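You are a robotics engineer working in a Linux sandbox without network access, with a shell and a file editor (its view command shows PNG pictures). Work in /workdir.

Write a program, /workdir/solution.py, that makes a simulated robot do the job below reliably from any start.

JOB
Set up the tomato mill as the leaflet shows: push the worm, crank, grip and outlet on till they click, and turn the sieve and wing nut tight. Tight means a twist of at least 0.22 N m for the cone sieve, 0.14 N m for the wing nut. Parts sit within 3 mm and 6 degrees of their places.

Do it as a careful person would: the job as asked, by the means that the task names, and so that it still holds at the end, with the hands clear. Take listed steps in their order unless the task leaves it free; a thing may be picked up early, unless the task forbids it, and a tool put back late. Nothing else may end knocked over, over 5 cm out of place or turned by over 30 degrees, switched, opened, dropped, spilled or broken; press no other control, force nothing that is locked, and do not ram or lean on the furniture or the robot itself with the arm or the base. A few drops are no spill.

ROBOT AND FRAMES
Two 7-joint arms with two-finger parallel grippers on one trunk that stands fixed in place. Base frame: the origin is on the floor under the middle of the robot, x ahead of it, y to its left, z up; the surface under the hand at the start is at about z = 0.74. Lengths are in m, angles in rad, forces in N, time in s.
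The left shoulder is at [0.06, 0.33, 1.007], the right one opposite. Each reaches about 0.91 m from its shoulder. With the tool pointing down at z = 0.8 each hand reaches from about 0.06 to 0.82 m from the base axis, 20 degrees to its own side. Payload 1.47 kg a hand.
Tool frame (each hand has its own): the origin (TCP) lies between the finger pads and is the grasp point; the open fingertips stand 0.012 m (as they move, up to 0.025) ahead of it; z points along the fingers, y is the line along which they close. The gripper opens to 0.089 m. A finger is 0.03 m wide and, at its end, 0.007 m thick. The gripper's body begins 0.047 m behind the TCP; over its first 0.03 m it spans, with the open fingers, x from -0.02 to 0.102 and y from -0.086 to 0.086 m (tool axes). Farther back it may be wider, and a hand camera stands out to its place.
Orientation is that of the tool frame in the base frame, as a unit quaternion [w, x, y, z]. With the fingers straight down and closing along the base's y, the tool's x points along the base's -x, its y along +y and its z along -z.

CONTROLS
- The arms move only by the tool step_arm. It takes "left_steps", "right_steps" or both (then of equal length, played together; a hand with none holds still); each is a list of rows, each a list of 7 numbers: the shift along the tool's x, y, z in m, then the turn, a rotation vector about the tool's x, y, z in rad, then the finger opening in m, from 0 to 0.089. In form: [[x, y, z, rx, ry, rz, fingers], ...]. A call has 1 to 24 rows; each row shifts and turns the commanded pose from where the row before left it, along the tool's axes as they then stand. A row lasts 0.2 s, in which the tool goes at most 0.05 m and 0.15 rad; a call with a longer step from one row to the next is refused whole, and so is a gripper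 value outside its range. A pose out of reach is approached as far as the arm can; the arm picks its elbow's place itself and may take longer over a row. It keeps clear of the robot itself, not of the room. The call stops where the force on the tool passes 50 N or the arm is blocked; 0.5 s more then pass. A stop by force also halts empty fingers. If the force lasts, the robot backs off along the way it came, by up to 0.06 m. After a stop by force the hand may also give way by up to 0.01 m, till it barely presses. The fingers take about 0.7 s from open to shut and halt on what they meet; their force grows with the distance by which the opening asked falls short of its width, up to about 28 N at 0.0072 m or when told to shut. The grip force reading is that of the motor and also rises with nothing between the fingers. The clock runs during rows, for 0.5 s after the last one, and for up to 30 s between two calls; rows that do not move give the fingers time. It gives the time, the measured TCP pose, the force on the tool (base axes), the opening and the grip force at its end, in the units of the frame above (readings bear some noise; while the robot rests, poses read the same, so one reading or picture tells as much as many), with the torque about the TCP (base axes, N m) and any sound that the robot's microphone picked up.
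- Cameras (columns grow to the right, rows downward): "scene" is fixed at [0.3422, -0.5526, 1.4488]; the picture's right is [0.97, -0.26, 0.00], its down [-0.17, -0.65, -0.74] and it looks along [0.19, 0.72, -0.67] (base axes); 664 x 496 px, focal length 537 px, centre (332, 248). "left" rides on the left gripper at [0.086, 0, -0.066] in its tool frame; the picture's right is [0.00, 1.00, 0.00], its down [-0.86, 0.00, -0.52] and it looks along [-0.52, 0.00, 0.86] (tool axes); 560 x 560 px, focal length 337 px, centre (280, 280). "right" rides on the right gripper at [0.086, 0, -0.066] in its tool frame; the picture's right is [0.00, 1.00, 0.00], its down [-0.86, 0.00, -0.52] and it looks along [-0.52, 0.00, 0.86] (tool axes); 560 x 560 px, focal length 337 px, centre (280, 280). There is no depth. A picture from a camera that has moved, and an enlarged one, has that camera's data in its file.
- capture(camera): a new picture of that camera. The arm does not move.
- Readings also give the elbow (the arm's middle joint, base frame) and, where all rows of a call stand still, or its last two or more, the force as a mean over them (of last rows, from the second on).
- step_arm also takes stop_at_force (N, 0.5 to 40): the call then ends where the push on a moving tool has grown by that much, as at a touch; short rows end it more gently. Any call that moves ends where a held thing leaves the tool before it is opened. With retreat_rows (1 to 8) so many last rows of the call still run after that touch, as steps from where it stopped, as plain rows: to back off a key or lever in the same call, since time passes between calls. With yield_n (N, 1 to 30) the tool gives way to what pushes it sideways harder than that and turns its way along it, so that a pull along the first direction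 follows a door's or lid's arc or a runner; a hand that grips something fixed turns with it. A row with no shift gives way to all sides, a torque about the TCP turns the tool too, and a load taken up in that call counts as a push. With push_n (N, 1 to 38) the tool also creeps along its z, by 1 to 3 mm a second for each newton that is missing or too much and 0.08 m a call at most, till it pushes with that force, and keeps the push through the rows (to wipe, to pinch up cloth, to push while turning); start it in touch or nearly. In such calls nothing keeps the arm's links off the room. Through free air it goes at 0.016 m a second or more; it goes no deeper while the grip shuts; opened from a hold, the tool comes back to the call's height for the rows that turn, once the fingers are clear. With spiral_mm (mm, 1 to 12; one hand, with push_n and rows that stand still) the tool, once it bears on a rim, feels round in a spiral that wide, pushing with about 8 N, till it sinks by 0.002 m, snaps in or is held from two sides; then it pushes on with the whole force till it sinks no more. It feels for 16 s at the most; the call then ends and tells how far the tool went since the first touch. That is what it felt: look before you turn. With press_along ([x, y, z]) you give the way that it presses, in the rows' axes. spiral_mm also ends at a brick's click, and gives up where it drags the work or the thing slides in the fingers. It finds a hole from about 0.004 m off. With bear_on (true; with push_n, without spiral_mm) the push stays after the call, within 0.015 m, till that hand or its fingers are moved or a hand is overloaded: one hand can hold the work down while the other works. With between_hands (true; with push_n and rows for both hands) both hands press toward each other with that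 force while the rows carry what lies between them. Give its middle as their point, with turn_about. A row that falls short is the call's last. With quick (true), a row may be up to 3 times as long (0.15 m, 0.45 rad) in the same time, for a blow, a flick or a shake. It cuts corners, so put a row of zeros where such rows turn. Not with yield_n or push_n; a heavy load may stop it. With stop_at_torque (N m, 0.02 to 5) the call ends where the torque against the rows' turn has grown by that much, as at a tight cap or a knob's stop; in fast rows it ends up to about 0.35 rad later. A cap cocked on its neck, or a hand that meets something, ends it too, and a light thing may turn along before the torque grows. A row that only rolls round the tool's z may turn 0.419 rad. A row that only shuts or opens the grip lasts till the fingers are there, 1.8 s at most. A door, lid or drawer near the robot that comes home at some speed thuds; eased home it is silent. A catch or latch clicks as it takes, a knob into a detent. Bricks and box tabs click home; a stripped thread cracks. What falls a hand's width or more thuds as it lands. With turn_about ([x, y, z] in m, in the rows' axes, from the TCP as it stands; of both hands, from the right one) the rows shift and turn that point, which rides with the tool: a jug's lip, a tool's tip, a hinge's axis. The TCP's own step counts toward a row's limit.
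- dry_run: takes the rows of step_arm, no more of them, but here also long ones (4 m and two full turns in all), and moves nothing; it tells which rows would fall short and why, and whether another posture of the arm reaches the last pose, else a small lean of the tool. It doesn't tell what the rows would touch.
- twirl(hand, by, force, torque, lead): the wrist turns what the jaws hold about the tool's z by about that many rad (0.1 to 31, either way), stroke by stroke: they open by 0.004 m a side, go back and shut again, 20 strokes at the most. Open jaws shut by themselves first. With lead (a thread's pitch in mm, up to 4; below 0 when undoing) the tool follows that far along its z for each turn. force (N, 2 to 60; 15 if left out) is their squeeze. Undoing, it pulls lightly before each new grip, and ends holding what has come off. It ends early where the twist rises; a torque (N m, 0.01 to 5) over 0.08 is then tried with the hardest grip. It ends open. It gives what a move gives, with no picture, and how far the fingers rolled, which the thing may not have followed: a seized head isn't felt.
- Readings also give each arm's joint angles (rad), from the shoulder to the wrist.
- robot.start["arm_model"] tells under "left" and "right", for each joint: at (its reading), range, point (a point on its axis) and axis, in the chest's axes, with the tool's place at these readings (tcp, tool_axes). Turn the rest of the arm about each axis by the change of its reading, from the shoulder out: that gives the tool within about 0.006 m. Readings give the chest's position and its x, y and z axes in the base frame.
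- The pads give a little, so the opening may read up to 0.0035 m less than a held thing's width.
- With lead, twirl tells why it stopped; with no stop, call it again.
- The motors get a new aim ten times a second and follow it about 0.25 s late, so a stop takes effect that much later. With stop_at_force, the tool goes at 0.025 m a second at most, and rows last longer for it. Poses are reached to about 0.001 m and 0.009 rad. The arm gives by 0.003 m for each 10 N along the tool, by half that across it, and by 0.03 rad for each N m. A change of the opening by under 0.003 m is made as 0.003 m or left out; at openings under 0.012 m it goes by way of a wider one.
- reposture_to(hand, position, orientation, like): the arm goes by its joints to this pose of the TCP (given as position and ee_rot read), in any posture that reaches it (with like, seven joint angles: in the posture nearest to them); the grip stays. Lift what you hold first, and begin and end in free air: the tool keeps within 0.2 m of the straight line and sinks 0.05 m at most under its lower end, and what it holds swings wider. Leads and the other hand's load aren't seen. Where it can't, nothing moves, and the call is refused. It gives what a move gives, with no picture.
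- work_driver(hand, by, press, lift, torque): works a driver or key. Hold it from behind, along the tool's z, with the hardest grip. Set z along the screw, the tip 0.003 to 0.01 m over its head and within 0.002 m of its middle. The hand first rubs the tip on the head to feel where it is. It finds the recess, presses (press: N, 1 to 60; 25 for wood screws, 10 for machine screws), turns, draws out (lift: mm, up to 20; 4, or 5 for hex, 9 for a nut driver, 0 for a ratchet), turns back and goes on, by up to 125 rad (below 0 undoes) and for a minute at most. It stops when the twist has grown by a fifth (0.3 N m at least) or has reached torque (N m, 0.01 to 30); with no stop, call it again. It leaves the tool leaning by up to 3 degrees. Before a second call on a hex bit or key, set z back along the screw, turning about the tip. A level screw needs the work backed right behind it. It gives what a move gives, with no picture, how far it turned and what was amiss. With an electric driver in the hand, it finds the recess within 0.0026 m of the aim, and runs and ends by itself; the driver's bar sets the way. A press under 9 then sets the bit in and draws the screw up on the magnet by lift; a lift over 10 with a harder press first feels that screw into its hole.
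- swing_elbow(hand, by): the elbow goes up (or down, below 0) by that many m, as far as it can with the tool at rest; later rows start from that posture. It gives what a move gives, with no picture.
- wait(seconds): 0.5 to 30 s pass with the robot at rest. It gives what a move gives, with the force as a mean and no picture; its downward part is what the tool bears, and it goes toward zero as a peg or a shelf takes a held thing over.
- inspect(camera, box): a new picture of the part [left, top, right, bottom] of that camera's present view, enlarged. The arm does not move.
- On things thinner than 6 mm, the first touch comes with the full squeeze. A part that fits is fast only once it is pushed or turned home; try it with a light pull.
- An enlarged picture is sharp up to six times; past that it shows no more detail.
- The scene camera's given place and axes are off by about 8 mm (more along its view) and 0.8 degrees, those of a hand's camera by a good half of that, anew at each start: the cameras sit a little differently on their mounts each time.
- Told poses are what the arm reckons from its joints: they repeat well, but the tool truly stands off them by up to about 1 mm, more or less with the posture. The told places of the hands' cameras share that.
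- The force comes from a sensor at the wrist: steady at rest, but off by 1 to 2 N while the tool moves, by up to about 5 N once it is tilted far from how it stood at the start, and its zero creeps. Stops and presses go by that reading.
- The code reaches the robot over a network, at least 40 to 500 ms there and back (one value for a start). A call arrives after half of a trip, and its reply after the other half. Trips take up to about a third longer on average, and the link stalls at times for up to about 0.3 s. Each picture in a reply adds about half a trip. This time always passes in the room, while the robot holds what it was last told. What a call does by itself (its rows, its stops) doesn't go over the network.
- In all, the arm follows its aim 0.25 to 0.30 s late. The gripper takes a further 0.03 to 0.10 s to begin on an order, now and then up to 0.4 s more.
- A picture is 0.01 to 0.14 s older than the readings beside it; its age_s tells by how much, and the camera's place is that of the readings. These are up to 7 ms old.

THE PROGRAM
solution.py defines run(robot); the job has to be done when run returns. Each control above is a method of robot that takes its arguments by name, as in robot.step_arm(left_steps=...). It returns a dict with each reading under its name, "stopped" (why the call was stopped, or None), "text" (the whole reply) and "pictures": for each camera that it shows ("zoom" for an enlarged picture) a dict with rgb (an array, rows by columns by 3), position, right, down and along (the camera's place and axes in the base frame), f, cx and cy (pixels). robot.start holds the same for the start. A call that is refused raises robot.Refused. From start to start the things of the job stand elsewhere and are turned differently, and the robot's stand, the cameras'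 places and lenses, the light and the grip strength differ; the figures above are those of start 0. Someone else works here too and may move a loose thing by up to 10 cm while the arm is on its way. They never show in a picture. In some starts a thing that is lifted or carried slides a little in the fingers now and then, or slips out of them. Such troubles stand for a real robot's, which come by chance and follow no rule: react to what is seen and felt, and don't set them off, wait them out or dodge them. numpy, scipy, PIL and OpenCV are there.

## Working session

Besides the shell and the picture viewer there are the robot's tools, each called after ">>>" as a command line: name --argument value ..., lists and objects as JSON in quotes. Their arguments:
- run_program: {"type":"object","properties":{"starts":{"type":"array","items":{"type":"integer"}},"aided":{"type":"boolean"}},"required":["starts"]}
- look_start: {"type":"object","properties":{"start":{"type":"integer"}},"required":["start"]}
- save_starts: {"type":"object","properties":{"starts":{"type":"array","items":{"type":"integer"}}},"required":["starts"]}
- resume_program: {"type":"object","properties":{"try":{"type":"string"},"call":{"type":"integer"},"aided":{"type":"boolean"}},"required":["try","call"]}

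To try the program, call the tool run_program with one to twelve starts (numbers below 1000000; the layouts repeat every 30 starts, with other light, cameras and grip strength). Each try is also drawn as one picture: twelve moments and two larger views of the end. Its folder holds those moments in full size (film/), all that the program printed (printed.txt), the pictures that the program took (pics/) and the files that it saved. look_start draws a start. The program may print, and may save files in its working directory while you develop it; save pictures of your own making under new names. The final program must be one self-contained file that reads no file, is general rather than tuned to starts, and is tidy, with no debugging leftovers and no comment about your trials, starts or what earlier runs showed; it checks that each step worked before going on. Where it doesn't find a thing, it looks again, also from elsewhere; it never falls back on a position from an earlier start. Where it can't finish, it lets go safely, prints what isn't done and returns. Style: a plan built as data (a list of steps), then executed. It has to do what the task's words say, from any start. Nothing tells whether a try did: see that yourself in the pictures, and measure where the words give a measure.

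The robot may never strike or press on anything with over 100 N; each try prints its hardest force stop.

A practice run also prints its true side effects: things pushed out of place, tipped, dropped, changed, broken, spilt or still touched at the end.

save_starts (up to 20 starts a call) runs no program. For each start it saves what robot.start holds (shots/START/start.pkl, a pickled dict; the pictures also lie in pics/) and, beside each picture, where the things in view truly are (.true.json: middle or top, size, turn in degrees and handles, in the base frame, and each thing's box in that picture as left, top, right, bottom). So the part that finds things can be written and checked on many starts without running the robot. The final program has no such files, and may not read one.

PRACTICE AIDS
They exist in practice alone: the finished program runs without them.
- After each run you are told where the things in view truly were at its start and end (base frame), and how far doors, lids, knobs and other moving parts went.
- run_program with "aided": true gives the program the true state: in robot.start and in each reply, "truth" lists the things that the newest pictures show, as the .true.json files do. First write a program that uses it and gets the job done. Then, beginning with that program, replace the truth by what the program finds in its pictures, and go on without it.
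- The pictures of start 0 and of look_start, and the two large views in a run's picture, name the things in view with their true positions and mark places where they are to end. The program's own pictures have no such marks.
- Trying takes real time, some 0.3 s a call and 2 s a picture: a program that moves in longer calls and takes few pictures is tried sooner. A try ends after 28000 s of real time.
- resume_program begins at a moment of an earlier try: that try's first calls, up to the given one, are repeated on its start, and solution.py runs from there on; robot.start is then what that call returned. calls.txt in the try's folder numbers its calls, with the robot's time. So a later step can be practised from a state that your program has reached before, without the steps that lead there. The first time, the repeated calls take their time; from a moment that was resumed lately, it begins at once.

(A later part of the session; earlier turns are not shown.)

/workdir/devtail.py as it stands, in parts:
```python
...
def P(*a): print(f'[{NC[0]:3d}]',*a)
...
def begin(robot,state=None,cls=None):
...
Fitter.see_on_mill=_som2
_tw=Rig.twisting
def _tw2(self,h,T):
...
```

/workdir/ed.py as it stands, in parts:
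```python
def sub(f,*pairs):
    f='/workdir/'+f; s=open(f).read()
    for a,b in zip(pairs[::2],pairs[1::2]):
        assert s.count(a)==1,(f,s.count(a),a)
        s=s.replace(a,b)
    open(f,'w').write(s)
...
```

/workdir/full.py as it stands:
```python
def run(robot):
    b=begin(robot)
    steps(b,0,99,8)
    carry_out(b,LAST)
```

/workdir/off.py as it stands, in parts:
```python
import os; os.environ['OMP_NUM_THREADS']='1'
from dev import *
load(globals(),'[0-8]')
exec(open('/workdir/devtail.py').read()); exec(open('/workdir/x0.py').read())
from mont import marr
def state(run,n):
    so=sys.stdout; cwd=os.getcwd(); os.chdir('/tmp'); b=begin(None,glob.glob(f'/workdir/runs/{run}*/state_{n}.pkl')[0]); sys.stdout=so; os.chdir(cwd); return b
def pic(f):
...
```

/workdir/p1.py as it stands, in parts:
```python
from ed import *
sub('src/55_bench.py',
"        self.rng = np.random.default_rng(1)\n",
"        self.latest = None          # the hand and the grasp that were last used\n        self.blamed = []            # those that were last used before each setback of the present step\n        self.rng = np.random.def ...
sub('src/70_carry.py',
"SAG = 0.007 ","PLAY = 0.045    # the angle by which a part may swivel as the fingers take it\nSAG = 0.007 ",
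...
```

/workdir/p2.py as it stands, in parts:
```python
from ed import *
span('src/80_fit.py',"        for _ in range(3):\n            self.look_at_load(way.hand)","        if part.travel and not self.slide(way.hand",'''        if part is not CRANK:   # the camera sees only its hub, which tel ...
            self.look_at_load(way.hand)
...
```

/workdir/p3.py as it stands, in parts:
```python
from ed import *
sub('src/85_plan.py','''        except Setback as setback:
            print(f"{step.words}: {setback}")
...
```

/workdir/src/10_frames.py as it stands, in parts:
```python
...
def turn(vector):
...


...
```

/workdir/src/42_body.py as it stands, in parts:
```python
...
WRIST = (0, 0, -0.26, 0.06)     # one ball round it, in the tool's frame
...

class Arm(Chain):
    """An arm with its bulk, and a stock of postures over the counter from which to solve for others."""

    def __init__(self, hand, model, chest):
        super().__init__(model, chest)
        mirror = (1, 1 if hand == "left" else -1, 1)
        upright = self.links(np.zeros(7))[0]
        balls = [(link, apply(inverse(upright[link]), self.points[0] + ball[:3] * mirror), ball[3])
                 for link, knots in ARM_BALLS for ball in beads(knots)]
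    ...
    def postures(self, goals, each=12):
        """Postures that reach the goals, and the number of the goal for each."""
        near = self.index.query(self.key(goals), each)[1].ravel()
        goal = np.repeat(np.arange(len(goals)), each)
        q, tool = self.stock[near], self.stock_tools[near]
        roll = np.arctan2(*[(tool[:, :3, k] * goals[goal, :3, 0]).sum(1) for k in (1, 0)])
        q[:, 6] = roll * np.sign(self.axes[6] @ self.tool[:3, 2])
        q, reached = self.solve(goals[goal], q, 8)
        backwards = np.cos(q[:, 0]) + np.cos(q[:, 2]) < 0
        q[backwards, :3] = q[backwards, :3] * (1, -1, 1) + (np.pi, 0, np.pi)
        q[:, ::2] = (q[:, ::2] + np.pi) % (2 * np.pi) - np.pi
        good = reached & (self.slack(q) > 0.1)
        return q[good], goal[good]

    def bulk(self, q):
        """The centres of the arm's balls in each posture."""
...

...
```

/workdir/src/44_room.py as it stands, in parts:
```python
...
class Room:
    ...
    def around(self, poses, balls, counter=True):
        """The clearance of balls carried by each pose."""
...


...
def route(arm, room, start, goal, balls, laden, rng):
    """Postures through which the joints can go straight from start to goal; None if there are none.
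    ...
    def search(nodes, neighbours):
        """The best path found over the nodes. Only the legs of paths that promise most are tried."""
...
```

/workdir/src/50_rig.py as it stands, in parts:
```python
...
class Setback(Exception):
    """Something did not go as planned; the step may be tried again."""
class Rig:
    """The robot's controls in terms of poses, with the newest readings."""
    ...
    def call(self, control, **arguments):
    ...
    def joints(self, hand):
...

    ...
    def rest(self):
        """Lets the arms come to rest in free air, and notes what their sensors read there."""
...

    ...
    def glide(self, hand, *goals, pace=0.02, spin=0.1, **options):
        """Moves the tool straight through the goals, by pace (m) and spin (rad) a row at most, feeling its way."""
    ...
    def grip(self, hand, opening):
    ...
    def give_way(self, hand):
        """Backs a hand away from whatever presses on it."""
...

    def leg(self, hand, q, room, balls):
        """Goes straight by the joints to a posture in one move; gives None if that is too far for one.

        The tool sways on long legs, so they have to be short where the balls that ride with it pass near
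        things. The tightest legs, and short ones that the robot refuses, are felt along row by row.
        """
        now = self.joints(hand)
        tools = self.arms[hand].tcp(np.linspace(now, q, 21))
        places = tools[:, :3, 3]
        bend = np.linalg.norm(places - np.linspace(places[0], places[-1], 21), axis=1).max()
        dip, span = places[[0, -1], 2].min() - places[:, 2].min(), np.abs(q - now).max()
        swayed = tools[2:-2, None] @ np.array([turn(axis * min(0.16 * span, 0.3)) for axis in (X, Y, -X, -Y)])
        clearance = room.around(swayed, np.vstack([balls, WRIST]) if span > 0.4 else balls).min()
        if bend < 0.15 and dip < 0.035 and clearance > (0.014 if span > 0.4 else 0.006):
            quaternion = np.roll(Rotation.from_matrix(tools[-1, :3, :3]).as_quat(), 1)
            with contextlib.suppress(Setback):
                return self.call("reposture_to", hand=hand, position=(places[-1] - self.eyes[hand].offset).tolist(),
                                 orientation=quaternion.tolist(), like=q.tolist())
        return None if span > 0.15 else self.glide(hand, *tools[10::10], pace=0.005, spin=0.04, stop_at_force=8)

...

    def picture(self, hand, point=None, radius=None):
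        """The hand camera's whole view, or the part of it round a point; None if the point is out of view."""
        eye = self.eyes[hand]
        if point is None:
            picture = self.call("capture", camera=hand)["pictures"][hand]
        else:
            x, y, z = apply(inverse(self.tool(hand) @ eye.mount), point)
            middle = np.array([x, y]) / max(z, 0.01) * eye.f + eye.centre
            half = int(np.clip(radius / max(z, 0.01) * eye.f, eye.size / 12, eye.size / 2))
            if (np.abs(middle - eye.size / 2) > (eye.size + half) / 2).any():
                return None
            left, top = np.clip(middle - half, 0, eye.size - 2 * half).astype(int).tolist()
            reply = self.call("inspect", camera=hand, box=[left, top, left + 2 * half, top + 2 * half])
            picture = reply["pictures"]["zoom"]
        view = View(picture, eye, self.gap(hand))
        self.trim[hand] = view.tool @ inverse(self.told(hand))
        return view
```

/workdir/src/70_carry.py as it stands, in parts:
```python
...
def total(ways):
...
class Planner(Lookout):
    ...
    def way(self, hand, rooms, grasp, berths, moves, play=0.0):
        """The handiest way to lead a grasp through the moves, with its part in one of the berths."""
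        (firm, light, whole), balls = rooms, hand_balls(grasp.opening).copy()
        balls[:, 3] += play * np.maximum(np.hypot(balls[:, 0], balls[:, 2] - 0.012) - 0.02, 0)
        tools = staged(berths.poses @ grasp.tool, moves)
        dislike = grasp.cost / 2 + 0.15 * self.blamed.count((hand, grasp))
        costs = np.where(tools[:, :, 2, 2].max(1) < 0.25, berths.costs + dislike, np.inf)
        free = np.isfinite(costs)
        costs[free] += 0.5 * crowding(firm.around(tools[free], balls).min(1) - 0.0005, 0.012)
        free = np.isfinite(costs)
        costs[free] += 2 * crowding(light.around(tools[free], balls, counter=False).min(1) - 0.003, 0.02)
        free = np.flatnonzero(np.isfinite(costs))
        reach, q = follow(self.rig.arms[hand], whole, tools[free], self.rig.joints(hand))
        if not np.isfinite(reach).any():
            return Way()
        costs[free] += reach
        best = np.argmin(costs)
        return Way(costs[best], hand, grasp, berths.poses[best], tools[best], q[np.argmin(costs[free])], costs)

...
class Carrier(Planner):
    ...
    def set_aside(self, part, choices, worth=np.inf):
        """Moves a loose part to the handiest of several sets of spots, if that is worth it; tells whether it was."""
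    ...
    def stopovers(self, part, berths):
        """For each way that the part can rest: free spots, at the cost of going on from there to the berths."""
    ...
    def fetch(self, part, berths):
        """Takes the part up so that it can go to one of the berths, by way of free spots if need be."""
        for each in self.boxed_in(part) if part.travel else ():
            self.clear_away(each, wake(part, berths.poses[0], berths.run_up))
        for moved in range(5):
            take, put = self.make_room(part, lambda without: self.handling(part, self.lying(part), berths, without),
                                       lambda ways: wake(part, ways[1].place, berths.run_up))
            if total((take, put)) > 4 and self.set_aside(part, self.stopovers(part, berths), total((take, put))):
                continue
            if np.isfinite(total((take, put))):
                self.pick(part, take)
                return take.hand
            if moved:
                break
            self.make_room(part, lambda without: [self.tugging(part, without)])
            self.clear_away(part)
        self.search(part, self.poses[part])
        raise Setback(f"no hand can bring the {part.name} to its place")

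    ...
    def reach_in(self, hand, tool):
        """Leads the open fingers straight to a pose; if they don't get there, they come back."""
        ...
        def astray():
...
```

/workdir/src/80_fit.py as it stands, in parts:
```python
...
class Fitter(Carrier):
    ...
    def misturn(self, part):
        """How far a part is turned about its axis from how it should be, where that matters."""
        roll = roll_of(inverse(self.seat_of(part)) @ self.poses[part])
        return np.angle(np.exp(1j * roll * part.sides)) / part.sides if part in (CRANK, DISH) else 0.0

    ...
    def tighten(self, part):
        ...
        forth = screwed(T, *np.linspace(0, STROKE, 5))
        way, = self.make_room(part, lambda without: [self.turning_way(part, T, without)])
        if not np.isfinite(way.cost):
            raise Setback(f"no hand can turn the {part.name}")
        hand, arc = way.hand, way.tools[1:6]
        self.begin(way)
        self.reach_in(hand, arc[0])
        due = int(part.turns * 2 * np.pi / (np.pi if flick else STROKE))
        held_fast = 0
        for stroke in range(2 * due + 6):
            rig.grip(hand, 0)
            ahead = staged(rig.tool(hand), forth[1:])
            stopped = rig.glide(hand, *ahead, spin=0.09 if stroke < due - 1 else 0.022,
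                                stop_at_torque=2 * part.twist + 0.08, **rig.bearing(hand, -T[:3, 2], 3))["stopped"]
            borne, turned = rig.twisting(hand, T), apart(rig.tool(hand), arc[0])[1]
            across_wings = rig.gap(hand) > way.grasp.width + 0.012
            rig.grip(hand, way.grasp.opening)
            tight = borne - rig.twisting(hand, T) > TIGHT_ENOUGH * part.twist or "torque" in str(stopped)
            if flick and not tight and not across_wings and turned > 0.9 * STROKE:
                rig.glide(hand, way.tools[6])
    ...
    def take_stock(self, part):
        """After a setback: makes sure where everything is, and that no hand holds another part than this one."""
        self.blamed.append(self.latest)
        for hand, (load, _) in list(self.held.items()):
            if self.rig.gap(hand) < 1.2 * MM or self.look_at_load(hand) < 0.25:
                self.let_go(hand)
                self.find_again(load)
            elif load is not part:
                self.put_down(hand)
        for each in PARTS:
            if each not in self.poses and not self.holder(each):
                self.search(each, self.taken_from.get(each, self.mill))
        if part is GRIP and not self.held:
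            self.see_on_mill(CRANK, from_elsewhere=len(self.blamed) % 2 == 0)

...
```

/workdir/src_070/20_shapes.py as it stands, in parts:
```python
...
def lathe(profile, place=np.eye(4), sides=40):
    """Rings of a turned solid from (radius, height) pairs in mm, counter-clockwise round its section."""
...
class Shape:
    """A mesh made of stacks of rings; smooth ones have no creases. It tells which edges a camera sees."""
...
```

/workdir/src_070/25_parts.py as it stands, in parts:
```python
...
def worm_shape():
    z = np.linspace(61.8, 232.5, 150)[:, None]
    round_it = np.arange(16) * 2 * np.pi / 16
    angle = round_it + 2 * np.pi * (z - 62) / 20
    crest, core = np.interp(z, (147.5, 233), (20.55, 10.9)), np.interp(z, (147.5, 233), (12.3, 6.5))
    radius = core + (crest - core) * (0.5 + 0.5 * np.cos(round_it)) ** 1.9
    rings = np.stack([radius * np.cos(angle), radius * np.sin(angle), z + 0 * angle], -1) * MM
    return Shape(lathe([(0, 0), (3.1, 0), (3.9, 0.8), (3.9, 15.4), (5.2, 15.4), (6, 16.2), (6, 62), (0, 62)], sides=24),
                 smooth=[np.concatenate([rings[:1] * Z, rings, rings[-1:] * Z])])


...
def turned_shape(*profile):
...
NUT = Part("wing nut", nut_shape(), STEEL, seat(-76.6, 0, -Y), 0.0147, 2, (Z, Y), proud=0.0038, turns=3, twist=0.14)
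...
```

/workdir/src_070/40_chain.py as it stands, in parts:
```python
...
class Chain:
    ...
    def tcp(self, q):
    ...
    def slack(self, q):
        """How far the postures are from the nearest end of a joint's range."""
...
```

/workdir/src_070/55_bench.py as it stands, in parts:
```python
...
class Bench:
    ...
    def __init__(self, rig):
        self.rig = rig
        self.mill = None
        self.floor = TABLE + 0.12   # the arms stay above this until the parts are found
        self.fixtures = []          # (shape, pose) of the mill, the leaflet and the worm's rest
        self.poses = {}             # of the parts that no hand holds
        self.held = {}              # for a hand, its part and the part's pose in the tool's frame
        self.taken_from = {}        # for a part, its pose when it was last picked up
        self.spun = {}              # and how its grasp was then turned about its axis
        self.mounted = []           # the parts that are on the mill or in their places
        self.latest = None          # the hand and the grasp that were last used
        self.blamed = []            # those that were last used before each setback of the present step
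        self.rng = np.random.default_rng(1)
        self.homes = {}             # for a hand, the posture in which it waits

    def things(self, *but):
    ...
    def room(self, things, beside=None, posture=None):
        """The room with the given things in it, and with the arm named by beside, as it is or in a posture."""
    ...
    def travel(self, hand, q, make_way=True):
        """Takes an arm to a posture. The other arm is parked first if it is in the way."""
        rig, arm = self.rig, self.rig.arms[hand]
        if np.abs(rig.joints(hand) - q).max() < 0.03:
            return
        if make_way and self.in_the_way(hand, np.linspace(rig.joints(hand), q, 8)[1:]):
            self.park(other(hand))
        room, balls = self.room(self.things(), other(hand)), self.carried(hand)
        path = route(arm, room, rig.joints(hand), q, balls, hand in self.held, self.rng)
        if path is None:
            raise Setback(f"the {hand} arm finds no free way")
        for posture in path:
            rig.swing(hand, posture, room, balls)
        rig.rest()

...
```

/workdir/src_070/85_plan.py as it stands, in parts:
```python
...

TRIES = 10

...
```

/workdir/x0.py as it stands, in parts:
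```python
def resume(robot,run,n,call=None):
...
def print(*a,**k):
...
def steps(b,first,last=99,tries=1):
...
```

```bash
cd /workdir; cp -r src src_071; cat > t50.py <<'E'
from off import *
import re
b=state('071_start64',569); D=[]
for f in glob.glob('runs/07*/log.txt'):
    for l in open(f):
        m=re.search(r'reposture_to (.) .*like=\[(.*?)\] q=\[(.*?)\]',l)
        if m and 'STOP' not in l:
            arm=b.rig.arms['left' if m[1]=='l' else 'right']; a,c=(np.array(m[k].split(),float) for k in (2,3))
            D.append((np.linalg.norm(arm.bulk(a)-arm.bulk(c),axis=2).max(),np.abs(a-c).max()))
D=np.array(D); print(len(D),np.percentile(D[:,0]*1000,(50,90,99,99.9,100)),np.percentile(D[:,1],(50,90,99,99.9,100)),arm.low,arm.high)
E
python t50.py; cat > /tmp/e.py <<'E'
from ed import *
sub('src/25_parts.py','''    return Shape(lathe([(0, 0), (3.1, 0), (3.9, 0.8), (3.9, 15.4), (5.2, 15.4), (6, 16.2), (6, 62), (0, 62)], sides=24),
                 smooth=[np.concatenate([rings[:1] * Z, rings, rings[-1:] * Z])])
''','''    shaft = (0, 0), (3.1, 0), (3.9, 0.8), (3.9, 15.4), (5.2, 15.4), (6, 16.2), (6, 62)
    worm = Shape(lathe([*shaft, (0, 62)], sides=24), smooth=[np.concatenate([rings[:1] * Z, rings, rings[-1:] * Z])])
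    # The hands keep clear of wherever its flights may be.
    worm.skin = turned_shape(*shaft, (20.5, 62), (20.5, 147.5), (13, 234.5), (0, 234.5)).skin
    return worm
''')
sub('src/42_body.py','''class Arm(Chain):''','''def wrapped(angles):
    return (angles + np.pi) % (2 * np.pi) - np.pi


def forwardness(q):
    """From 2 for a shoulder that faces ahead to -2 for one that reaches the same place from behind."""
    return np.cos(q[..., 0]) + np.cos(q[..., 2])


def turned_over(q):
    """The postures that put the links in the same places, with the shoulder the other way round."""
    return np.concatenate([wrapped(q[..., :3] * (1, -1, 1) + (np.pi, 0, np.pi)), q[..., 3:]], -1)


class Arm(Chain):''','''        backwards = np.cos(q[:, 0]) + np.cos(q[:, 2]) < 0
        q[backwards, :3] = q[backwards, :3] * (1, -1, 1) + (np.pi, 0, np.pi)
        q[:, ::2] = (q[:, ::2] + np.pi) % (2 * np.pi) - np.pi
''','''        q[:, ::2] = wrapped(q[:, ::2])
        q = np.where(forwardness(q)[:, None] < 0, turned_over(q), q)
''')
span('src/50_rig.py','    def leg(self','    def picture(self','''    def astray(self, hand, q):
        """How far the arm's links are from where a posture would put them."""
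        here, there = self.arms[hand].bulk([self.joints(hand), q])
        return np.linalg.norm(here - there, axis=1).max()

    def leap(self, hand, q, room, balls):
        """Goes straight by the joints to a posture in one quick move; gives None if that is unsafe or refused.

        The tool sways on long leaps, so they have to be short where the balls that ride with it pass near things.
        """
        now = self.joints(hand)
        tools = self.arms[hand].tcp(np.linspace(now, q, 21))
        places = tools[:, :3, 3]
        bend = np.linalg.norm(places - np.linspace(places[0], places[-1], 21), axis=1).max()
        dip, span = places[[0, -1], 2].min() - places[:, 2].min(), np.abs(q - now).max()
        swayed = tools[2:-2, None] @ np.array([turn(axis * min(0.16 * span, 0.3)) for axis in (X, Y, -X, -Y)])
        spare = room.around(swayed, np.vstack([balls, WRIST])) - 0.008 if span > 0.4 else room.around(swayed, balls)
        if bend < 0.15 and dip < 0.035 and min(spare.min(), room.around(tools, balls).min()) > 0.006:
            quaternion = np.roll(Rotation.from_matrix(tools[-1, :3, :3]).as_quat(), 1)
            with contextlib.suppress(Setback):
                return self.call("reposture_to", hand=hand, position=(places[-1] - self.eyes[hand].offset).tolist(),
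                                 orientation=quaternion.tolist(), like=q.tolist())
        return None

    def swing(self, hand, start, goal, room, balls):
        """Follows the straight line between two postures by leaps, and row by row where no leap will do."""
        while not np.allclose(start, goal):
            q = goal
            while not (reply := self.leap(hand, q, room, balls)) and np.abs(q - start).max() > 0.15:
                q = (start + q) / 2
            tools = self.arms[hand].tcp([(start + q) / 2, q])
            reply, start = reply or self.glide(hand, *tools, pace=0.005, spin=0.04, stop_at_force=8), q
            if reply["stopped"]:
                self.give_way(hand)
                raise Setback(f"the {hand} arm stopped on its way: {reply['stopped']}")
            if self.astray(hand, q) > 0.09:
                raise Setback(f"the {hand} arm does not come into the posture that it needs")

''')
span('src/55_bench.py','        path = route(arm','        rig.rest()','''        now, goals = rig.joints(hand), [q] + [turned_over(q)] * bool(forwardness(q) < 0.8)
        for goal in sorted(goals, key=lambda goal: np.linalg.norm(goal - now)):
            path = route(arm, room, now, goal, balls, hand in self.held, self.rng) if arm.slack(goal) > 0.1 else None
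            if path is not None:
                break
        else:
            raise Setback(f"the {hand} arm finds no free way")
        for start, goal in zip([now, *path], path):
            rig.swing(hand, start, goal, room, balls)
''')
sub('src/70_carry.py','''        dislike = grasp.cost / 2 + 0.15 * self.blamed.count((hand, grasp))
''','''        dislike = grasp.cost / 2 + sum(0.05 + 0.12 * (each is grasp) for name, each in self.blamed if name == hand)
''','''            if total((take, put)) > 4 and self.set_aside(part, self.stopovers(part, berths), total((take, put))):
                continue
            if np.isfinite(total((take, put))):
''','''            cost = total((take, put))
            if cost + 0.3 * len(self.blamed) > 4 and self.set_aside(part, self.stopovers(part, berths), cost):
                continue
            if np.isfinite(cost):
''')
sub('src/55_bench.py','self.latest = None          #','self.latest = None, None    #')
sub('src/80_fit.py','''        """After a setback: makes sure where everything is, and that no hand holds another part than this one."""
        self.blamed.append(self.latest)
''','''        """After a setback: makes sure where everything is, and sets down any load but this part on its first try."""
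        again = self.latest in self.blamed[-1:]
        self.blamed.append(self.latest)
''','''            elif load is not part:
''','''            elif load not in self.mounted and (load is not part or again):
''','''        held_fast = 0
        for stroke in range(2 * due + 6):
            rig.grip(hand, 0)
''','''        held_fast, posture = 0, rig.joints(hand)
        for stroke in range(2 * due + 6):
            if rig.astray(hand, posture) > 0.03:    # the elbow creeps from stroke to stroke
                rig.glide(hand, way.tools[0])
                self.begin(way)
                self.reach_in(hand, arc[0])
                posture = rig.joints(hand)
            rig.grip(hand, 0)
''','np.angle(np.exp(1j * roll * part.sides)) / part.sides','wrapped(roll * part.sides) / part.sides')
sub('src/85_plan.py','TRIES = 10','TRIES = 12')
sub('full.py','99,8','99,12')
sub('devtail.py','_tw=Rig.twisting','''_as=Rig.astray
def _as2(self,h,q):
    t=_as(self,h,q)
    if t>0.02: P('astray %.0f'%(t*1000),sys._getframe(1).f_code.co_name)
    return t
Rig.astray=_as2
_tw=Rig.twisting''')
E
PYTHONPATH=. python /tmp/e.py; awk 'length>120' src/*.py; cat > e3.py <<'E'
def run(robot):
    b,r=resume(robot,'071_start58',223)
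    b.blamed=[('left',None)]*2
    steps(b,NUT,NUT,10)
E
ls runs/071_start58/state*; ./mk.sh "x0.py e3.py"
```

```text
3394 [ 5.32  9.88 21.13 36.89 61.36] [0.02 0.07 0.22 0.39 0.68] [-3.05 -2.02 -3.05 -0.05 -3.05 -1.66 -3.05] [3.05 2.06 3.05 3.16 3.05 3.11 3.05]
runs/071_start58/state_108.pkl
runs/071_start58/state_135.pkl
runs/071_start58/state_190.pkl
runs/071_start58/state_202.pkl
runs/071_start58/state_209.pkl
runs/071_start58/state_223.pkl
runs/071_start58/state_224.pkl
runs/071_start58/state_225.pkl
runs/071_start58/state_226.pkl
runs/071_start58/state_227.pkl
runs/071_start58/state_228.pkl
runs/071_start58/state_38.pkl
```

```bash
cd /workdir && cat mk.sh && cat e3.py && cat x0.py && cat full.py && cat devtail.py && wc -l src/*.py && cat ov2 && cat sh
```

```text
#!/bin/bash
cd /workdir; cat src/[0-8]*.py devtail.py $1 > solution.py; python -m py_compile solution.py
def run(robot):
    b,r=resume(robot,'071_start58',223)
    b.blamed=[('left',None)]*2
    steps(b,NUT,NUT,10)
def resume(robot,run,n,call=None):
    import glob
    b=begin(robot,glob.glob(f'/workdir/runs/{run}*/state_{n}.pkl')[0])
    if call: NC[0]=call
    b.rig.readings.update(robot.start)
    return b,b.rig
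def tr(b,hand,name):
    b.rig.picture(hand); truth(b,name)
def mv(b,hand,d,n=1,still=0,**o):
    r=b.rig; P('mv',np.array(d)); return r.rows(hand,[np.r_[r.tool(hand)[:3,:3].T@np.array(d)*MM/n,0,0,0]]*n+[np.zeros(6)]*still,**o)
_ts=Fitter.take_stock
def _ts2(self,part):
    snapshot(self,'setback'); _ts(self,part)
Fitter.take_stock=_ts2
_print=print
def print(*a,**k):
    e=sys.exc_info()[1]
    if e is not None and not isinstance(e,Setback) and type(e).__name__!='Refused': traceback.print_exc(file=sys.stdout)
    _print(*a,**k)
def steps(b,first,last=99,tries=1):
    global TRIES; TRIES=tries
    if isinstance(first,Part): first=[s.part for s in PLAN].index(first)
    if isinstance(last,Part): last=[s.part for s in PLAN].index(last)
    for st in PLAN[first:last+1]:
        P('=====',st.words)
        try: ok=carry_out(b,st)
        except Exception: traceback.print_exc(file=sys.stdout); ok=False
        if b.mill is not None: ORG[:]=b.mill[:3,3]
        snapshot(b,(st.part.name if st.part else 'survey')+(' done' if ok else ' FAILED'))
        if not ok: break
def run(robot):
    b=begin(robot)
    steps(b,0,99,12)
    carry_out(b,LAST)
# ======== development harness
import sys,pickle,time,traceback,types
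from PIL import Image
NC=[0]; T00=time.time()
def P(*a): print(f'[{NC[0]:3d}]',*a)
_call=Rig.call
def _logged(self,control,**kw):
    t=time.time(); before={h:(np.array(self.readings[h+'_elbow']),self.joints(h)) for h in HANDS}
    try: r=_call(self,control,**kw)
    except Setback as e: P('REFUSED',e); raise
    NC[0]+=1
    if VERB and control not in('capture','inspect'):
        h=kw.get('hand') or next((h for h in HANDS if h+'_steps' in kw),None) or getattr(self,'_h','left'); self._h=h
        o={k:v for k,v in kw.items() if k not in('hand','position','orientation','like','left_steps','right_steps')}
        extra=''
        if 'like' in kw: extra='dq %.2f'%np.abs(self.joints(h)-kw['like']).max()+f' like={np.array(kw["like"])} q={self.joints(h)}'
        if control=='step_arm':
            de=np.linalg.norm(self.readings[h+'_elbow']-before[h][0]); extra='de %.0f'%(de*1000)
        if ORG.any():
            c=self.arms[h].bulk(self.joints(h))[:,self.arms[h].outer]; c=Room(pose(ORG),TABLE,[]).clearance(c,self.arms[h].radii[self.arms[h].outer])[0]
            if c<0.008: extra='NEAR %.0f '%(c*1000)+extra
        snd=[l for l in r['text'].split('\n') if not l.startswith(('t:','left_','right_','chest','truth'))]
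        print(f'    {NC[0]} t={r["t"]} {control} {h[0]} {o or ""} p={(self.tool(h)[:3,3]-ORG)*1000} F={self.force(h)} M={self.torque(h)} g={self.gap(h)*1000:.1f}/{r[h+"_gripper_force"]} {extra} {"STOP" if r["stopped"] else ""} {" | ".join(snd)[:700]}')
    return r
Rig.call=_logged
_pic=Rig.picture; META=[]
def _pic2(self,hand,*a,**k):
    v=_pic(self,hand,*a,**k)
    if v is not None:
        META.append(dict(n=NC[0],hand=hand,eye=dict(v.eye.__dict__),gap=v.gap,told=v.told,f=v.f,centre=v.centre)); pickle.dump(META,open('meta.pkl','wb')); self.last=v
    return v
Rig.picture=_pic2
VERB=True; ORG=np.zeros(3)
def draw(v,shape,T,im=None,things=(),n=400):
    im=v.rgb.copy() if im is None else im
    s=Sight(v,shape,lambda x:inverse(v.camera)@T,v.cover(things),n); _,px,n,c=s.trace(0); su=s.support(0)
    for p,k in zip(px,su): cv2.circle(im,tuple(np.round(p*16).astype(int).tolist()),10,(0,255,0) if k>0.4 else (0,80,255),-1,cv2.LINE_AA,4)
    return im
def saveim(im,name): Image.fromarray(im).save(f'{NC[0]:03d}_{name}.jpg',quality=88)
BYNAME={p.name:p for p in PARTS}
def snapshot(b,tag):
    shapes={id(v):k for k,v in globals().items() if isinstance(v,Shape)}
    r=b.rig
    pickle.dump(dict(n=NC[0],start=START[0],eyes={h:e.__dict__ for h,e in r.eyes.items()},asked=r.asked,trim=r.trim,readings={k:v for k,v in r.readings.items() if k!='pictures'},mill=b.mill,fixtures=[(shapes[id(s)],T) for s,T in b.fixtures],poses={p.name:T for p,T in b.poses.items()},held={h:(v[0].name,)+tuple(v[1:]) for h,v in b.held.items()},mounted=[p.name for p in getattr(b,'mounted',[])],homes=b.homes,spun={p.name:T for p,T in b.spun.items()},taken={p.name:T for p,T in b.taken_from.items()},clicked=r.clicked),open(f'state_{NC[0]}.pkl','wb')); P('SNAPSHOT',tag,f'real {time.time()-T00:.0f}s cpu {time.process_time():.0f}s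 rss {__import__("resource").getrusage(0).ru_maxrss//1024}')
START=[None]
def begin(robot,state=None,cls=None):
    sys.stdout=open('log.txt','w',buffering=1); np.set_printoptions(precision=2,suppress=True,linewidth=220)
    cls=cls or globals().get('Fitter',Lookout)
    if state is None:
        START[0]={k:v for k,v in robot.start.items()}; return cls(Rig(robot))
    S=pickle.load(open(state,'rb')); START[0]=S['start']; NC[0]=S['n']
    rig=Rig(types.SimpleNamespace(start=S['start'])); rig.robot=robot; [rig.eyes[h].__dict__.update(S['eyes'][h]) for h in HANDS]; rig.asked,rig.trim=S['asked'],S['trim']; rig.readings=S['readings']
    b=cls(rig); b.mill=S['mill']; b.fixtures=[(globals()[k],T) for k,T in S['fixtures']]; b.poses={BYNAME[k]:T for k,T in S['poses'].items()}; b.held={h:(BYNAME[v[0]],)+v[1:] for h,v in S['held'].items()}; b.mounted=[BYNAME[k] for k in S['mounted']]
    ORG[:]=b.mill[:3,3]; b.floor=TABLE; b.homes=S.get('homes',{}); b.spun={BYNAME[k]:T for k,T in S.get('spun',{}).items()}; b.taken_from={BYNAME[k]:T for k,T in S.get('taken',{}).items()}; rig.clicked=S.get('clicked',False)
    return b
def rel(b,T,ref=np.eye(4)):
    R=b.mill@ref; return np.r_[(b.mill[:3,:3].T@(T[:3,3]-R[:3,3]))*1000,np.degrees(Rotation.from_matrix(T[:3,:3]@R[:3,:3].T).as_rotvec())]
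_cl=Lookout.close_look
def _cl2(self,hand,part,guess,*a):
    s,T=_cl(self,hand,part,guess,*a); r=self.rig
    P('close_look',hand,part.name,round(float(s),2),(apply(T,part.shape.middle))*1000,'moved',np.array(apart(T,guess))*(1000,57.3))
    if 'zoom' in r.readings['pictures']: saveim(draw(View(r.readings['pictures']['zoom'],r.eyes[hand],r.gap(hand)),part.shape,T,things=self.things(part)),'look_'+part.name.replace(' ',''))
    return s,T
Lookout.close_look=_cl2
def truth(b,name):
    for t in (b.rig.readings.get('truth') or {}).get('things',[]) if isinstance(b.rig.readings.get('truth'),dict) else b.rig.readings.get('truth') or []:
        if t['name'].endswith(name): P('TRUTH',t['name'],(np.array(t['centre'])-ORG)*1000,'yaw',t['yaw'],'tilt',t['tilt'],{k:v for k,v in t.items() if k not in('name','centre','size','yaw','tilt','foot_top_z','box')})
def shot(b,hand,name,point=None,radius=None):
    v=b.rig.picture(hand,point,radius)
    if v is not None: saveim(v.rgb,name)
    return v
def scene(b,name,p=(0,0,0),r=0.12):
    c=START[0]['pictures']['scene']; d=apply(b.mill,p)-c['position']; z=d@c['along']; u,v=c['cx']+c['f']*(d@c['right'])/z,c['cy']+c['f']*(d@c['down'])/z; h=r*c['f']/z
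    saveim(b.rig.call('inspect',camera='scene',box=[int(u-h),int(v-h*.75),int(u+h),int(v+h*.75)])['pictures']['zoom']['rgb'],name); META.append(None)
_ll=Carrier.look_at_load
def _ll2(self,hand,*a,**k):
    part,T0=self.held[hand]; s=_ll(self,hand,*a,**k); v=self.rig.last
    if hand in self.held:
        T=self.held[hand][1]; P('load',part.name,s,'change in tool',untwist(T@inverse(T0))*np.repeat((1000,57.3),3),'middle',(apply(v.tool@T,part.shape.middle)-ORG)*1000)
        saveim(draw(v,part.shape,v.tool@T),'load_'+part.name.replace(' ','')); truth(self,part.name)
    return s
Carrier.look_at_load=_ll2

def _desc(a):
    if isinstance(a,Part): return a.name
    if isinstance(a,Way): return 'Way(inf)' if not np.isfinite(a.cost) else 'Way(%.2f %s w%.0f tilt%.0f at %s z %s)'%(a.cost,a.hand,a.grasp.width*1000,np.degrees(angle_of(-a.grasp.tool[:3,2],Z)),np.round((a.place[:3,3]-ORG)*1000),a.tools[0][:3,2])
    if isinstance(a,(tuple,list)): return '('+' '.join(map(_desc,a))+')'
    if isinstance(a,(str,bool,np.bool_)) or a is None: return str(a)
    return '.'
def _trace(cls,name,enter=True):
    f=getattr(cls,name)
    def g(self,*a,**k):
        t=time.process_time()
        if enter: P('>',name,_desc(a)[:80])
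        out=f(self,*a,**k)
        if not enter or out is not None: P('<',name,_desc(a)[:60],_desc(out),'cpu %.1f'%(time.process_time()-t))
        return out
    setattr(cls,name,g)
for _n in 'set_aside pick put_down line_up slide put_on lead_on true_up click tighten check search'.split(): _trace(Fitter,_n)
for _n in 'handling turning_way glance boxed_in'.split(): _trace(Fitter,_n,False)
_som=Fitter.see_on_mill
def _som2(self,part,**k):
    try: _som(self,part,**k)
    finally:
        v=self.rig.last; T=self.poses.get(part,self.seat_of(part)); s=Sight(v,part.shape,lambda x:inverse(v.camera)@T,v.cover(self.things(part)),300).support(0); off=inverse(self.seat_of(part))@T
        P('on mill',part.name,'%.2f'%(s.sum()/(len(s)+10)),len(s),off[:3,3]*1000,'tilt %.1f roll %.1f'%(np.degrees(angle_of(off[:3,2],Z)),np.degrees(roll_of(off))),'middle',(apply(T,part.shape.middle)-ORG)*1000); truth(self,part.name)
        saveim(draw(v,part.shape,T,things=self.things(part)),'on_'+part.name.replace(' ',''))
Fitter.see_on_mill=_som2
_as=Rig.astray
def _as2(self,h,q):
    t=_as(self,h,q)
    if t>0.02: P('astray %.0f'%(t*1000),sys._getframe(1).f_code.co_name)
    return t
Rig.astray=_as2
_tw=Rig.twisting
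def _tw2(self,h,T):
    t=_tw(self,h,T); P('twist %.3f'%t); return t
Rig.twisting=_tw2
    15 src/00_head.py
    78 src/10_frames.py
   121 src/20_shapes.py
   132 src/25_parts.py
    32 src/27_hand.py
   152 src/30_fit.py
   184 src/32_find.py
    55 src/40_chain.py
   124 src/42_body.py
   149 src/44_room.py
   129 src/46_grasps.py
   155 src/50_rig.py
   119 src/55_bench.py
   136 src/60_look.py
   431 src/70_carry.py
   291 src/80_fit.py
    47 src/85_plan.py
     6 src/90_run.py
  2356 total
#!/bin/bash
for d in /workdir/runs/$1*; do echo "## $(basename $d) $(grep SNAPSHOT $d/log.txt | tail -1 | sed 's/SNAPSHOT//') refused $(grep -c REFUSED $d/log.txt) leant $(grep -c leant $d/log.txt) near $(grep -c NEAR $d/log.txt) limit $(grep -c '^ .*passed its limit' $d/log.txt)"; grep -v '^\[\|^ ' $d/log.txt | cut -c1-130 | uniq -c | sed 's/^ *//'; done
#!/bin/bash
# sh run first last [width]: the log between two calls, shortened
awk -v a=$2 -v b=$3 '{ if (match($0,/^\[ *[0-9]+\]/)) n=substr($0,2,RLENGTH-2)+0; else if (match($0,/^ +[0-9]+ t=/)) n=$1+0; if (n>=a && n<=b) print }' /workdir/runs/$1/log.txt | sed -e 's/ t=[0-9.]*//' -e 's/M=\[[^]]*\] //' -e 's/like=.*\] *\(STOP\)\?/\1/' -e 's/\(left\|right\) joints allow[^]]*\]//' -e "s/'press_along': \[[^]]*\],\?//" -e 's/\([0-9]\.[0-9][0-9]\)[0-9]*/\1/g' -e 's/  */ /g' -e 's/step_arm/s/;s/reposture_to/rp/' | cut -c1-${4:-150}
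```

```bash
cd /workdir && cat src/50_rig.py src/55_bench.py
```

```text
# ---------------------------------------------------------------- the robot

class Setback(Exception):
    """Something did not go as planned; the step may be tried again."""


class Rig:
    """The robot's controls in terms of poses, with the newest readings."""

    def __init__(self, robot):
        self.robot, self.readings = robot, dict(robot.start)
        chest = pose(robot.start["chest position"], np.array(robot.start["chest axes"]).T)
        self.arms = {hand: Arm(hand, robot.start["arm_model"][hand], chest) for hand in HANDS}
        self.eyes = {hand: Eye(robot.start["pictures"][hand], self.told(hand)) for hand in HANDS}
        self.asked = dict.fromkeys(HANDS, OPEN)
        self.trim = dict.fromkeys(HANDS, np.eye(4))
        self.idle = dict.fromkeys(HANDS, np.zeros(3))
        self.clicked = False    # whether the last sound of a push fit was one that took

    def call(self, control, **arguments):
        try:
            reply = getattr(self.robot, control)(**arguments)
        except self.robot.Refused as refusal:
            raise Setback(f"{control} was refused: {refusal}") from None
        self.readings.update(reply)
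        for sound in re.findall("snap|click|pop", str(reply.get("heard"))):
            self.clicked = sound != "pop"
        return reply

    def joints(self, hand):
        return np.array(self.readings[hand + "_joint angles"])

    def gap(self, hand):
        return round(float(np.clip(self.readings[hand + "_finger_gap"], 0, OPEN)), 4)

    def force(self, hand):
        return np.array(self.readings[hand + "_contact_force"])

    def torque(self, hand):
        return np.array(self.readings[hand + "_wrist_torque"])

    def told(self, hand):
        rotation = Rotation.from_quat(np.roll(self.readings[hand + "_ee_rot"], -1)).as_matrix()
        return pose(self.readings[hand + "_position"], rotation)

    def tool(self, hand):
        return self.trim[hand] @ self.told(hand)

    def rest(self):
        """Lets the arms come to rest in free air, and notes what their sensors read there."""
        self.call("wait", seconds=0.5)
        self.idle = {hand: self.force(hand) for hand in HANDS}

    def rows(self, hand, steps, **options):
        rows = [[*map(float, step), float(self.asked[hand])] for step in steps]
        return self.call("step_arm", **{hand + "_steps": rows}, **options)

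    def glide(self, hand, *goals, pace=0.02, spin=0.1, **options):
        """Moves the tool straight through the goals, by pace (m) and spin (rad) a row at most, feeling its way."""
        poses, options = [self.tool(hand)], options or {"stop_at_force": 20}
        for goal in goals:
            poses += between(poses[-1], goal, pace, spin)
        steps = [untwist(inverse(a) @ b) for a, b in zip(poses, poses[1:])]
        for first in range(0, len(steps), 24):
            reply = self.rows(hand, steps[first:first + 24], **options)
            if reply["stopped"]:
                break
        return reply

    def arrive(self, hand, goal, **options):
        """Glides to a goal in free air, and makes up for what the arm falls short."""
        for _ in range(3):
            distance, angle = apart(self.tool(hand), goal)
            if distance < 1.1 * MM and angle < 0.012 or self.glide(hand, goal, **options)["stopped"]:
                break

    def bearing(self, hand, direction, force):
        """The options with which rows bear along a direction with a force."""
        return dict(push_n=float(np.clip(force - self.idle[hand] @ direction, 1, 38)),
                    press_along=(direction @ self.tool(hand)[:3, :3]).tolist())

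    def push(self, hand, direction, force, rows, **options):
        return self.rows(hand, [np.zeros(6)] * rows, **self.bearing(hand, direction, force), **options)

    def twisting(self, hand, T):
        """The torque on the tool about the z axis of a pose."""
        return (self.torque(hand) + np.cross(self.tool(hand)[:3, 3] - T[:3, 3], self.force(hand))) @ T[:3, 2]

    def grip(self, hand, opening):
        self.asked[hand] = min(max(opening, 0.0), OPEN)
        return self.rows(hand, [np.zeros(6)])

    def give_way(self, hand):
        """Backs a hand away from whatever presses on it."""
        push = self.force(hand) - self.idle[hand]
        if np.linalg.norm(push) > 4:
            self.glide(hand, pose(unit(push) * 0.008) @ self.tool(hand), pace=0.004)

    def astray(self, hand, q):
        """How far the arm's links are from where a posture would put them."""
        here, there = self.arms[hand].bulk([self.joints(hand), q])
        return np.linalg.norm(here - there, axis=1).max()

    def leap(self, hand, q, room, balls):
        """Goes straight by the joints to a posture in one quick move; gives None if that is unsafe or refused.

        The tool sways on long leaps, so they have to be short where the balls that ride with it pass near things.
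        """
        now = self.joints(hand)
        tools = self.arms[hand].tcp(np.linspace(now, q, 21))
        places = tools[:, :3, 3]
        bend = np.linalg.norm(places - np.linspace(places[0], places[-1], 21), axis=1).max()
        dip, span = places[[0, -1], 2].min() - places[:, 2].min(), np.abs(q - now).max()
        swayed = tools[2:-2, None] @ np.array([turn(axis * min(0.16 * span, 0.3)) for axis in (X, Y, -X, -Y)])
        spare = room.around(swayed, np.vstack([balls, WRIST])) - 0.008 if span > 0.4 else room.around(swayed, balls)
        if bend < 0.15 and dip < 0.035 and min(spare.min(), room.around(tools, balls).min()) > 0.006:
            quaternion = np.roll(Rotation.from_matrix(tools[-1, :3, :3]).as_quat(), 1)
            with contextlib.suppress(Setback):
                return self.call("reposture_to", hand=hand, position=(places[-1] - self.eyes[hand].offset).tolist(),
                                 orientation=quaternion.tolist(), like=q.tolist())
        return None

    def swing(self, hand, start, goal, room, balls):
        """Follows the straight line between two postures by leaps, and row by row where no leap will do."""
        while not np.allclose(start, goal):
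            q = goal
            while not (reply := self.leap(hand, q, room, balls)) and np.abs(q - start).max() > 0.15:
                q = (start + q) / 2
            tools = self.arms[hand].tcp([(start + q) / 2, q])
            reply, start = reply or self.glide(hand, *tools, pace=0.005, spin=0.04, stop_at_force=8), q
            if reply["stopped"]:
                self.give_way(hand)
                raise Setback(f"the {hand} arm stopped on its way: {reply['stopped']}")
            if self.astray(hand, q) > 0.09:
                raise Setback(f"the {hand} arm does not come into the posture that it needs")

    def picture(self, hand, point=None, radius=None):
        """The hand camera's whole view, or the part of it round a point; None if the point is out of view."""
        eye = self.eyes[hand]
        if point is None:
            picture = self.call("capture", camera=hand)["pictures"][hand]
        else:
            x, y, z = apply(inverse(self.tool(hand) @ eye.mount), point)
            middle = np.array([x, y]) / max(z, 0.01) * eye.f + eye.centre
            half = int(np.clip(radius / max(z, 0.01) * eye.f, eye.size / 12, eye.size / 2))
            if (np.abs(middle - eye.size / 2) > (eye.size + half) / 2).any():
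                return None
            left, top = np.clip(middle - half, 0, eye.size - 2 * half).astype(int).tolist()
            reply = self.call("inspect", camera=hand, box=[left, top, left + 2 * half, top + 2 * half])
            picture = reply["pictures"]["zoom"]
        view = View(picture, eye, self.gap(hand))
        self.trim[hand] = view.tool @ inverse(self.told(hand))
        return view


# ---------------------------------------------------------------- the bench: what stands where

def other(hand):
    return HANDS[1 - HANDS.index(hand)]


def load_balls(part, T=np.eye(4)):
    """A part as small balls, in the frame in which T gives its pose."""
    points = apply(T, part.shape.skin[::len(part.shape.skin) // 250 + 1])
    return np.c_[points, np.full(len(points), 0.002)]


def swept(poses, balls):
    """The balls as each of the poses carries them, in one list."""
    return np.c_[spread_out(poses, balls[:, :3]).reshape(-1, 3), np.tile(balls[:, 3], len(poses))]


def viewpoints(target, distance, azimuths, elevations):
    """Camera poses that look at the target from the given directions (degrees), rolled every way."""
    poses = []
    for azimuth, elevation in np.radians(list(itertools.product(azimuths, elevations))):
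        out = np.array([np.cos(azimuth) * np.cos(elevation), np.sin(azimuth) * np.cos(elevation), np.sin(elevation)])
        level = aimed(target + distance * out, -out, (-np.sin(azimuth), np.cos(azimuth), 0))
        poses += [level @ turn(Z * roll) for roll in np.radians(degrees(0, 330, 30))]
    return np.array(poses)


class Bench:
    """Knows where the mill and its parts are, and moves the arms among them."""

    def __init__(self, rig):
        self.rig = rig
        self.mill = None
        self.floor = TABLE + 0.12   # the arms stay above this until the parts are found
        self.fixtures = []          # (shape, pose) of the mill, the leaflet and the worm's rest
        self.poses = {}             # of the parts that no hand holds
        self.held = {}              # for a hand, its part and the part's pose in the tool's frame
        self.taken_from = {}        # for a part, its pose when it was last picked up
        self.spun = {}              # and how its grasp was then turned about its axis
        self.mounted = []           # the parts that are on the mill or in their places
        self.latest = None, None    # the hand and the grasp that were last used
        self.blamed = []            # those that were last used before each setback of the present step
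        self.rng = np.random.default_rng(1)
        self.homes = {}             # for a hand, the posture in which it waits

    def things(self, *but):
        return self.fixtures + [(part.shape, T) for part, T in self.poses.items() if part not in but]

    def loose(self, *but):
        return [part for part in self.poses if part not in self.mounted and part not in but]

    def carried(self, hand):
        """The hand with its load, as balls in the tool's frame."""
        balls = hand_balls(self.rig.gap(hand))
        return np.concatenate([balls, load_balls(*self.held[hand])]) if hand in self.held else balls

    def room(self, things, beside=None, posture=None):
        """The room with the given things in it, and with the arm named by beside, as it is or in a posture."""
        if beside is None:
            return Room(self.mill, self.floor, things)
        arm, q = self.rig.arms[beside], self.rig.joints(beside) if posture is None else posture
        balls = np.concatenate([np.c_[arm.bulk(q)[0], arm.radii], swept(arm.tcp(q), self.carried(beside)[::2])])
        return Room(self.mill, self.floor, things, balls)

    def travel(self, hand, q, make_way=True):
        """Takes an arm to a posture. The other arm is parked first if it is in the way."""
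        rig, arm = self.rig, self.rig.arms[hand]
        if np.abs(rig.joints(hand) - q).max() < 0.03:
            return
        if make_way and self.in_the_way(hand, np.linspace(rig.joints(hand), q, 8)[1:]):
            self.park(other(hand))
        room, balls = self.room(self.things(), other(hand)), self.carried(hand)
        now, goals = rig.joints(hand), [q] + [turned_over(q)] * bool(forwardness(q) < 0.8)
        for goal in sorted(goals, key=lambda goal: np.linalg.norm(goal - now)):
            path = route(arm, room, now, goal, balls, hand in self.held, self.rng) if arm.slack(goal) > 0.1 else None
            if path is not None:
                break
        else:
            raise Setback(f"the {hand} arm finds no free way")
        for start, goal in zip([now, *path], path):
            rig.swing(hand, start, goal, room, balls)
        rig.rest()

    def in_the_way(self, hand, q):
        """Whether the other arm is near this one in any of the postures."""
        arm, second = self.rig.arms[hand], self.rig.arms[other(hand)]
        bulk = np.concatenate([*arm.bulk(q), arm.tcp(q)[:, :3, 3]])
        beside = np.concatenate([*second.bulk(self.rig.joints(other(hand))), [self.rig.tool(other(hand))[:3, 3]]])
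        return cdist(bulk, beside).min() < 0.2

    def home(self, hand):
        """The posture in which an arm waits at its side and overlooks the counter."""
        if hand not in self.homes:
            y = self.mill[1, 3] + (0.34 if hand == "left" else -0.36)
            x = min(0.3, self.mill[0, 3] - 0.25)
            middle = apply(self.mill, (-0.08, 0.2 if hand == "left" else 0, -AXIS_HEIGHT))
            cameras = [aimed((x, y, z), middle - (x, y, z), X) @ turn(Z * roll)
                       for z in (1.17, 1.22) for roll in np.radians(degrees(0, 330, 30))]
            self.homes[hand] = self.handiest(hand, np.array(cameras) @ inverse(CAMERA), 0.0, self.room(self.fixtures))
        return self.homes[hand]

    def park(self, hand):
        if apart(self.rig.tool(hand), self.rig.arms[hand].tcp(self.home(hand))[0])[0] > 0.02:
            self.travel(hand, self.home(hand), make_way=False)

    def handiest(self, hand, tools, costs, room):
        """The posture for the handiest of the tool poses."""
        costs = costs + crowding(room.around(tools, self.carried(hand)) - 0.015, 0.025)
        fitting = np.isfinite(costs)
        reach, q = follow(self.rig.arms[hand], room, tools[fitting, None], self.rig.joints(hand))
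        if not np.isfinite(reach).any():
            raise Setback(f"the {hand} hand cannot get where it is needed")
        return q[np.argmin(costs[fitting] + reach)]

    def look_from(self, hand, cameras, costs=0.0):
        tools = cameras @ inverse(self.rig.eyes[hand].mount)
        self.travel(hand, self.handiest(hand, tools, costs, self.room(self.things())))
```

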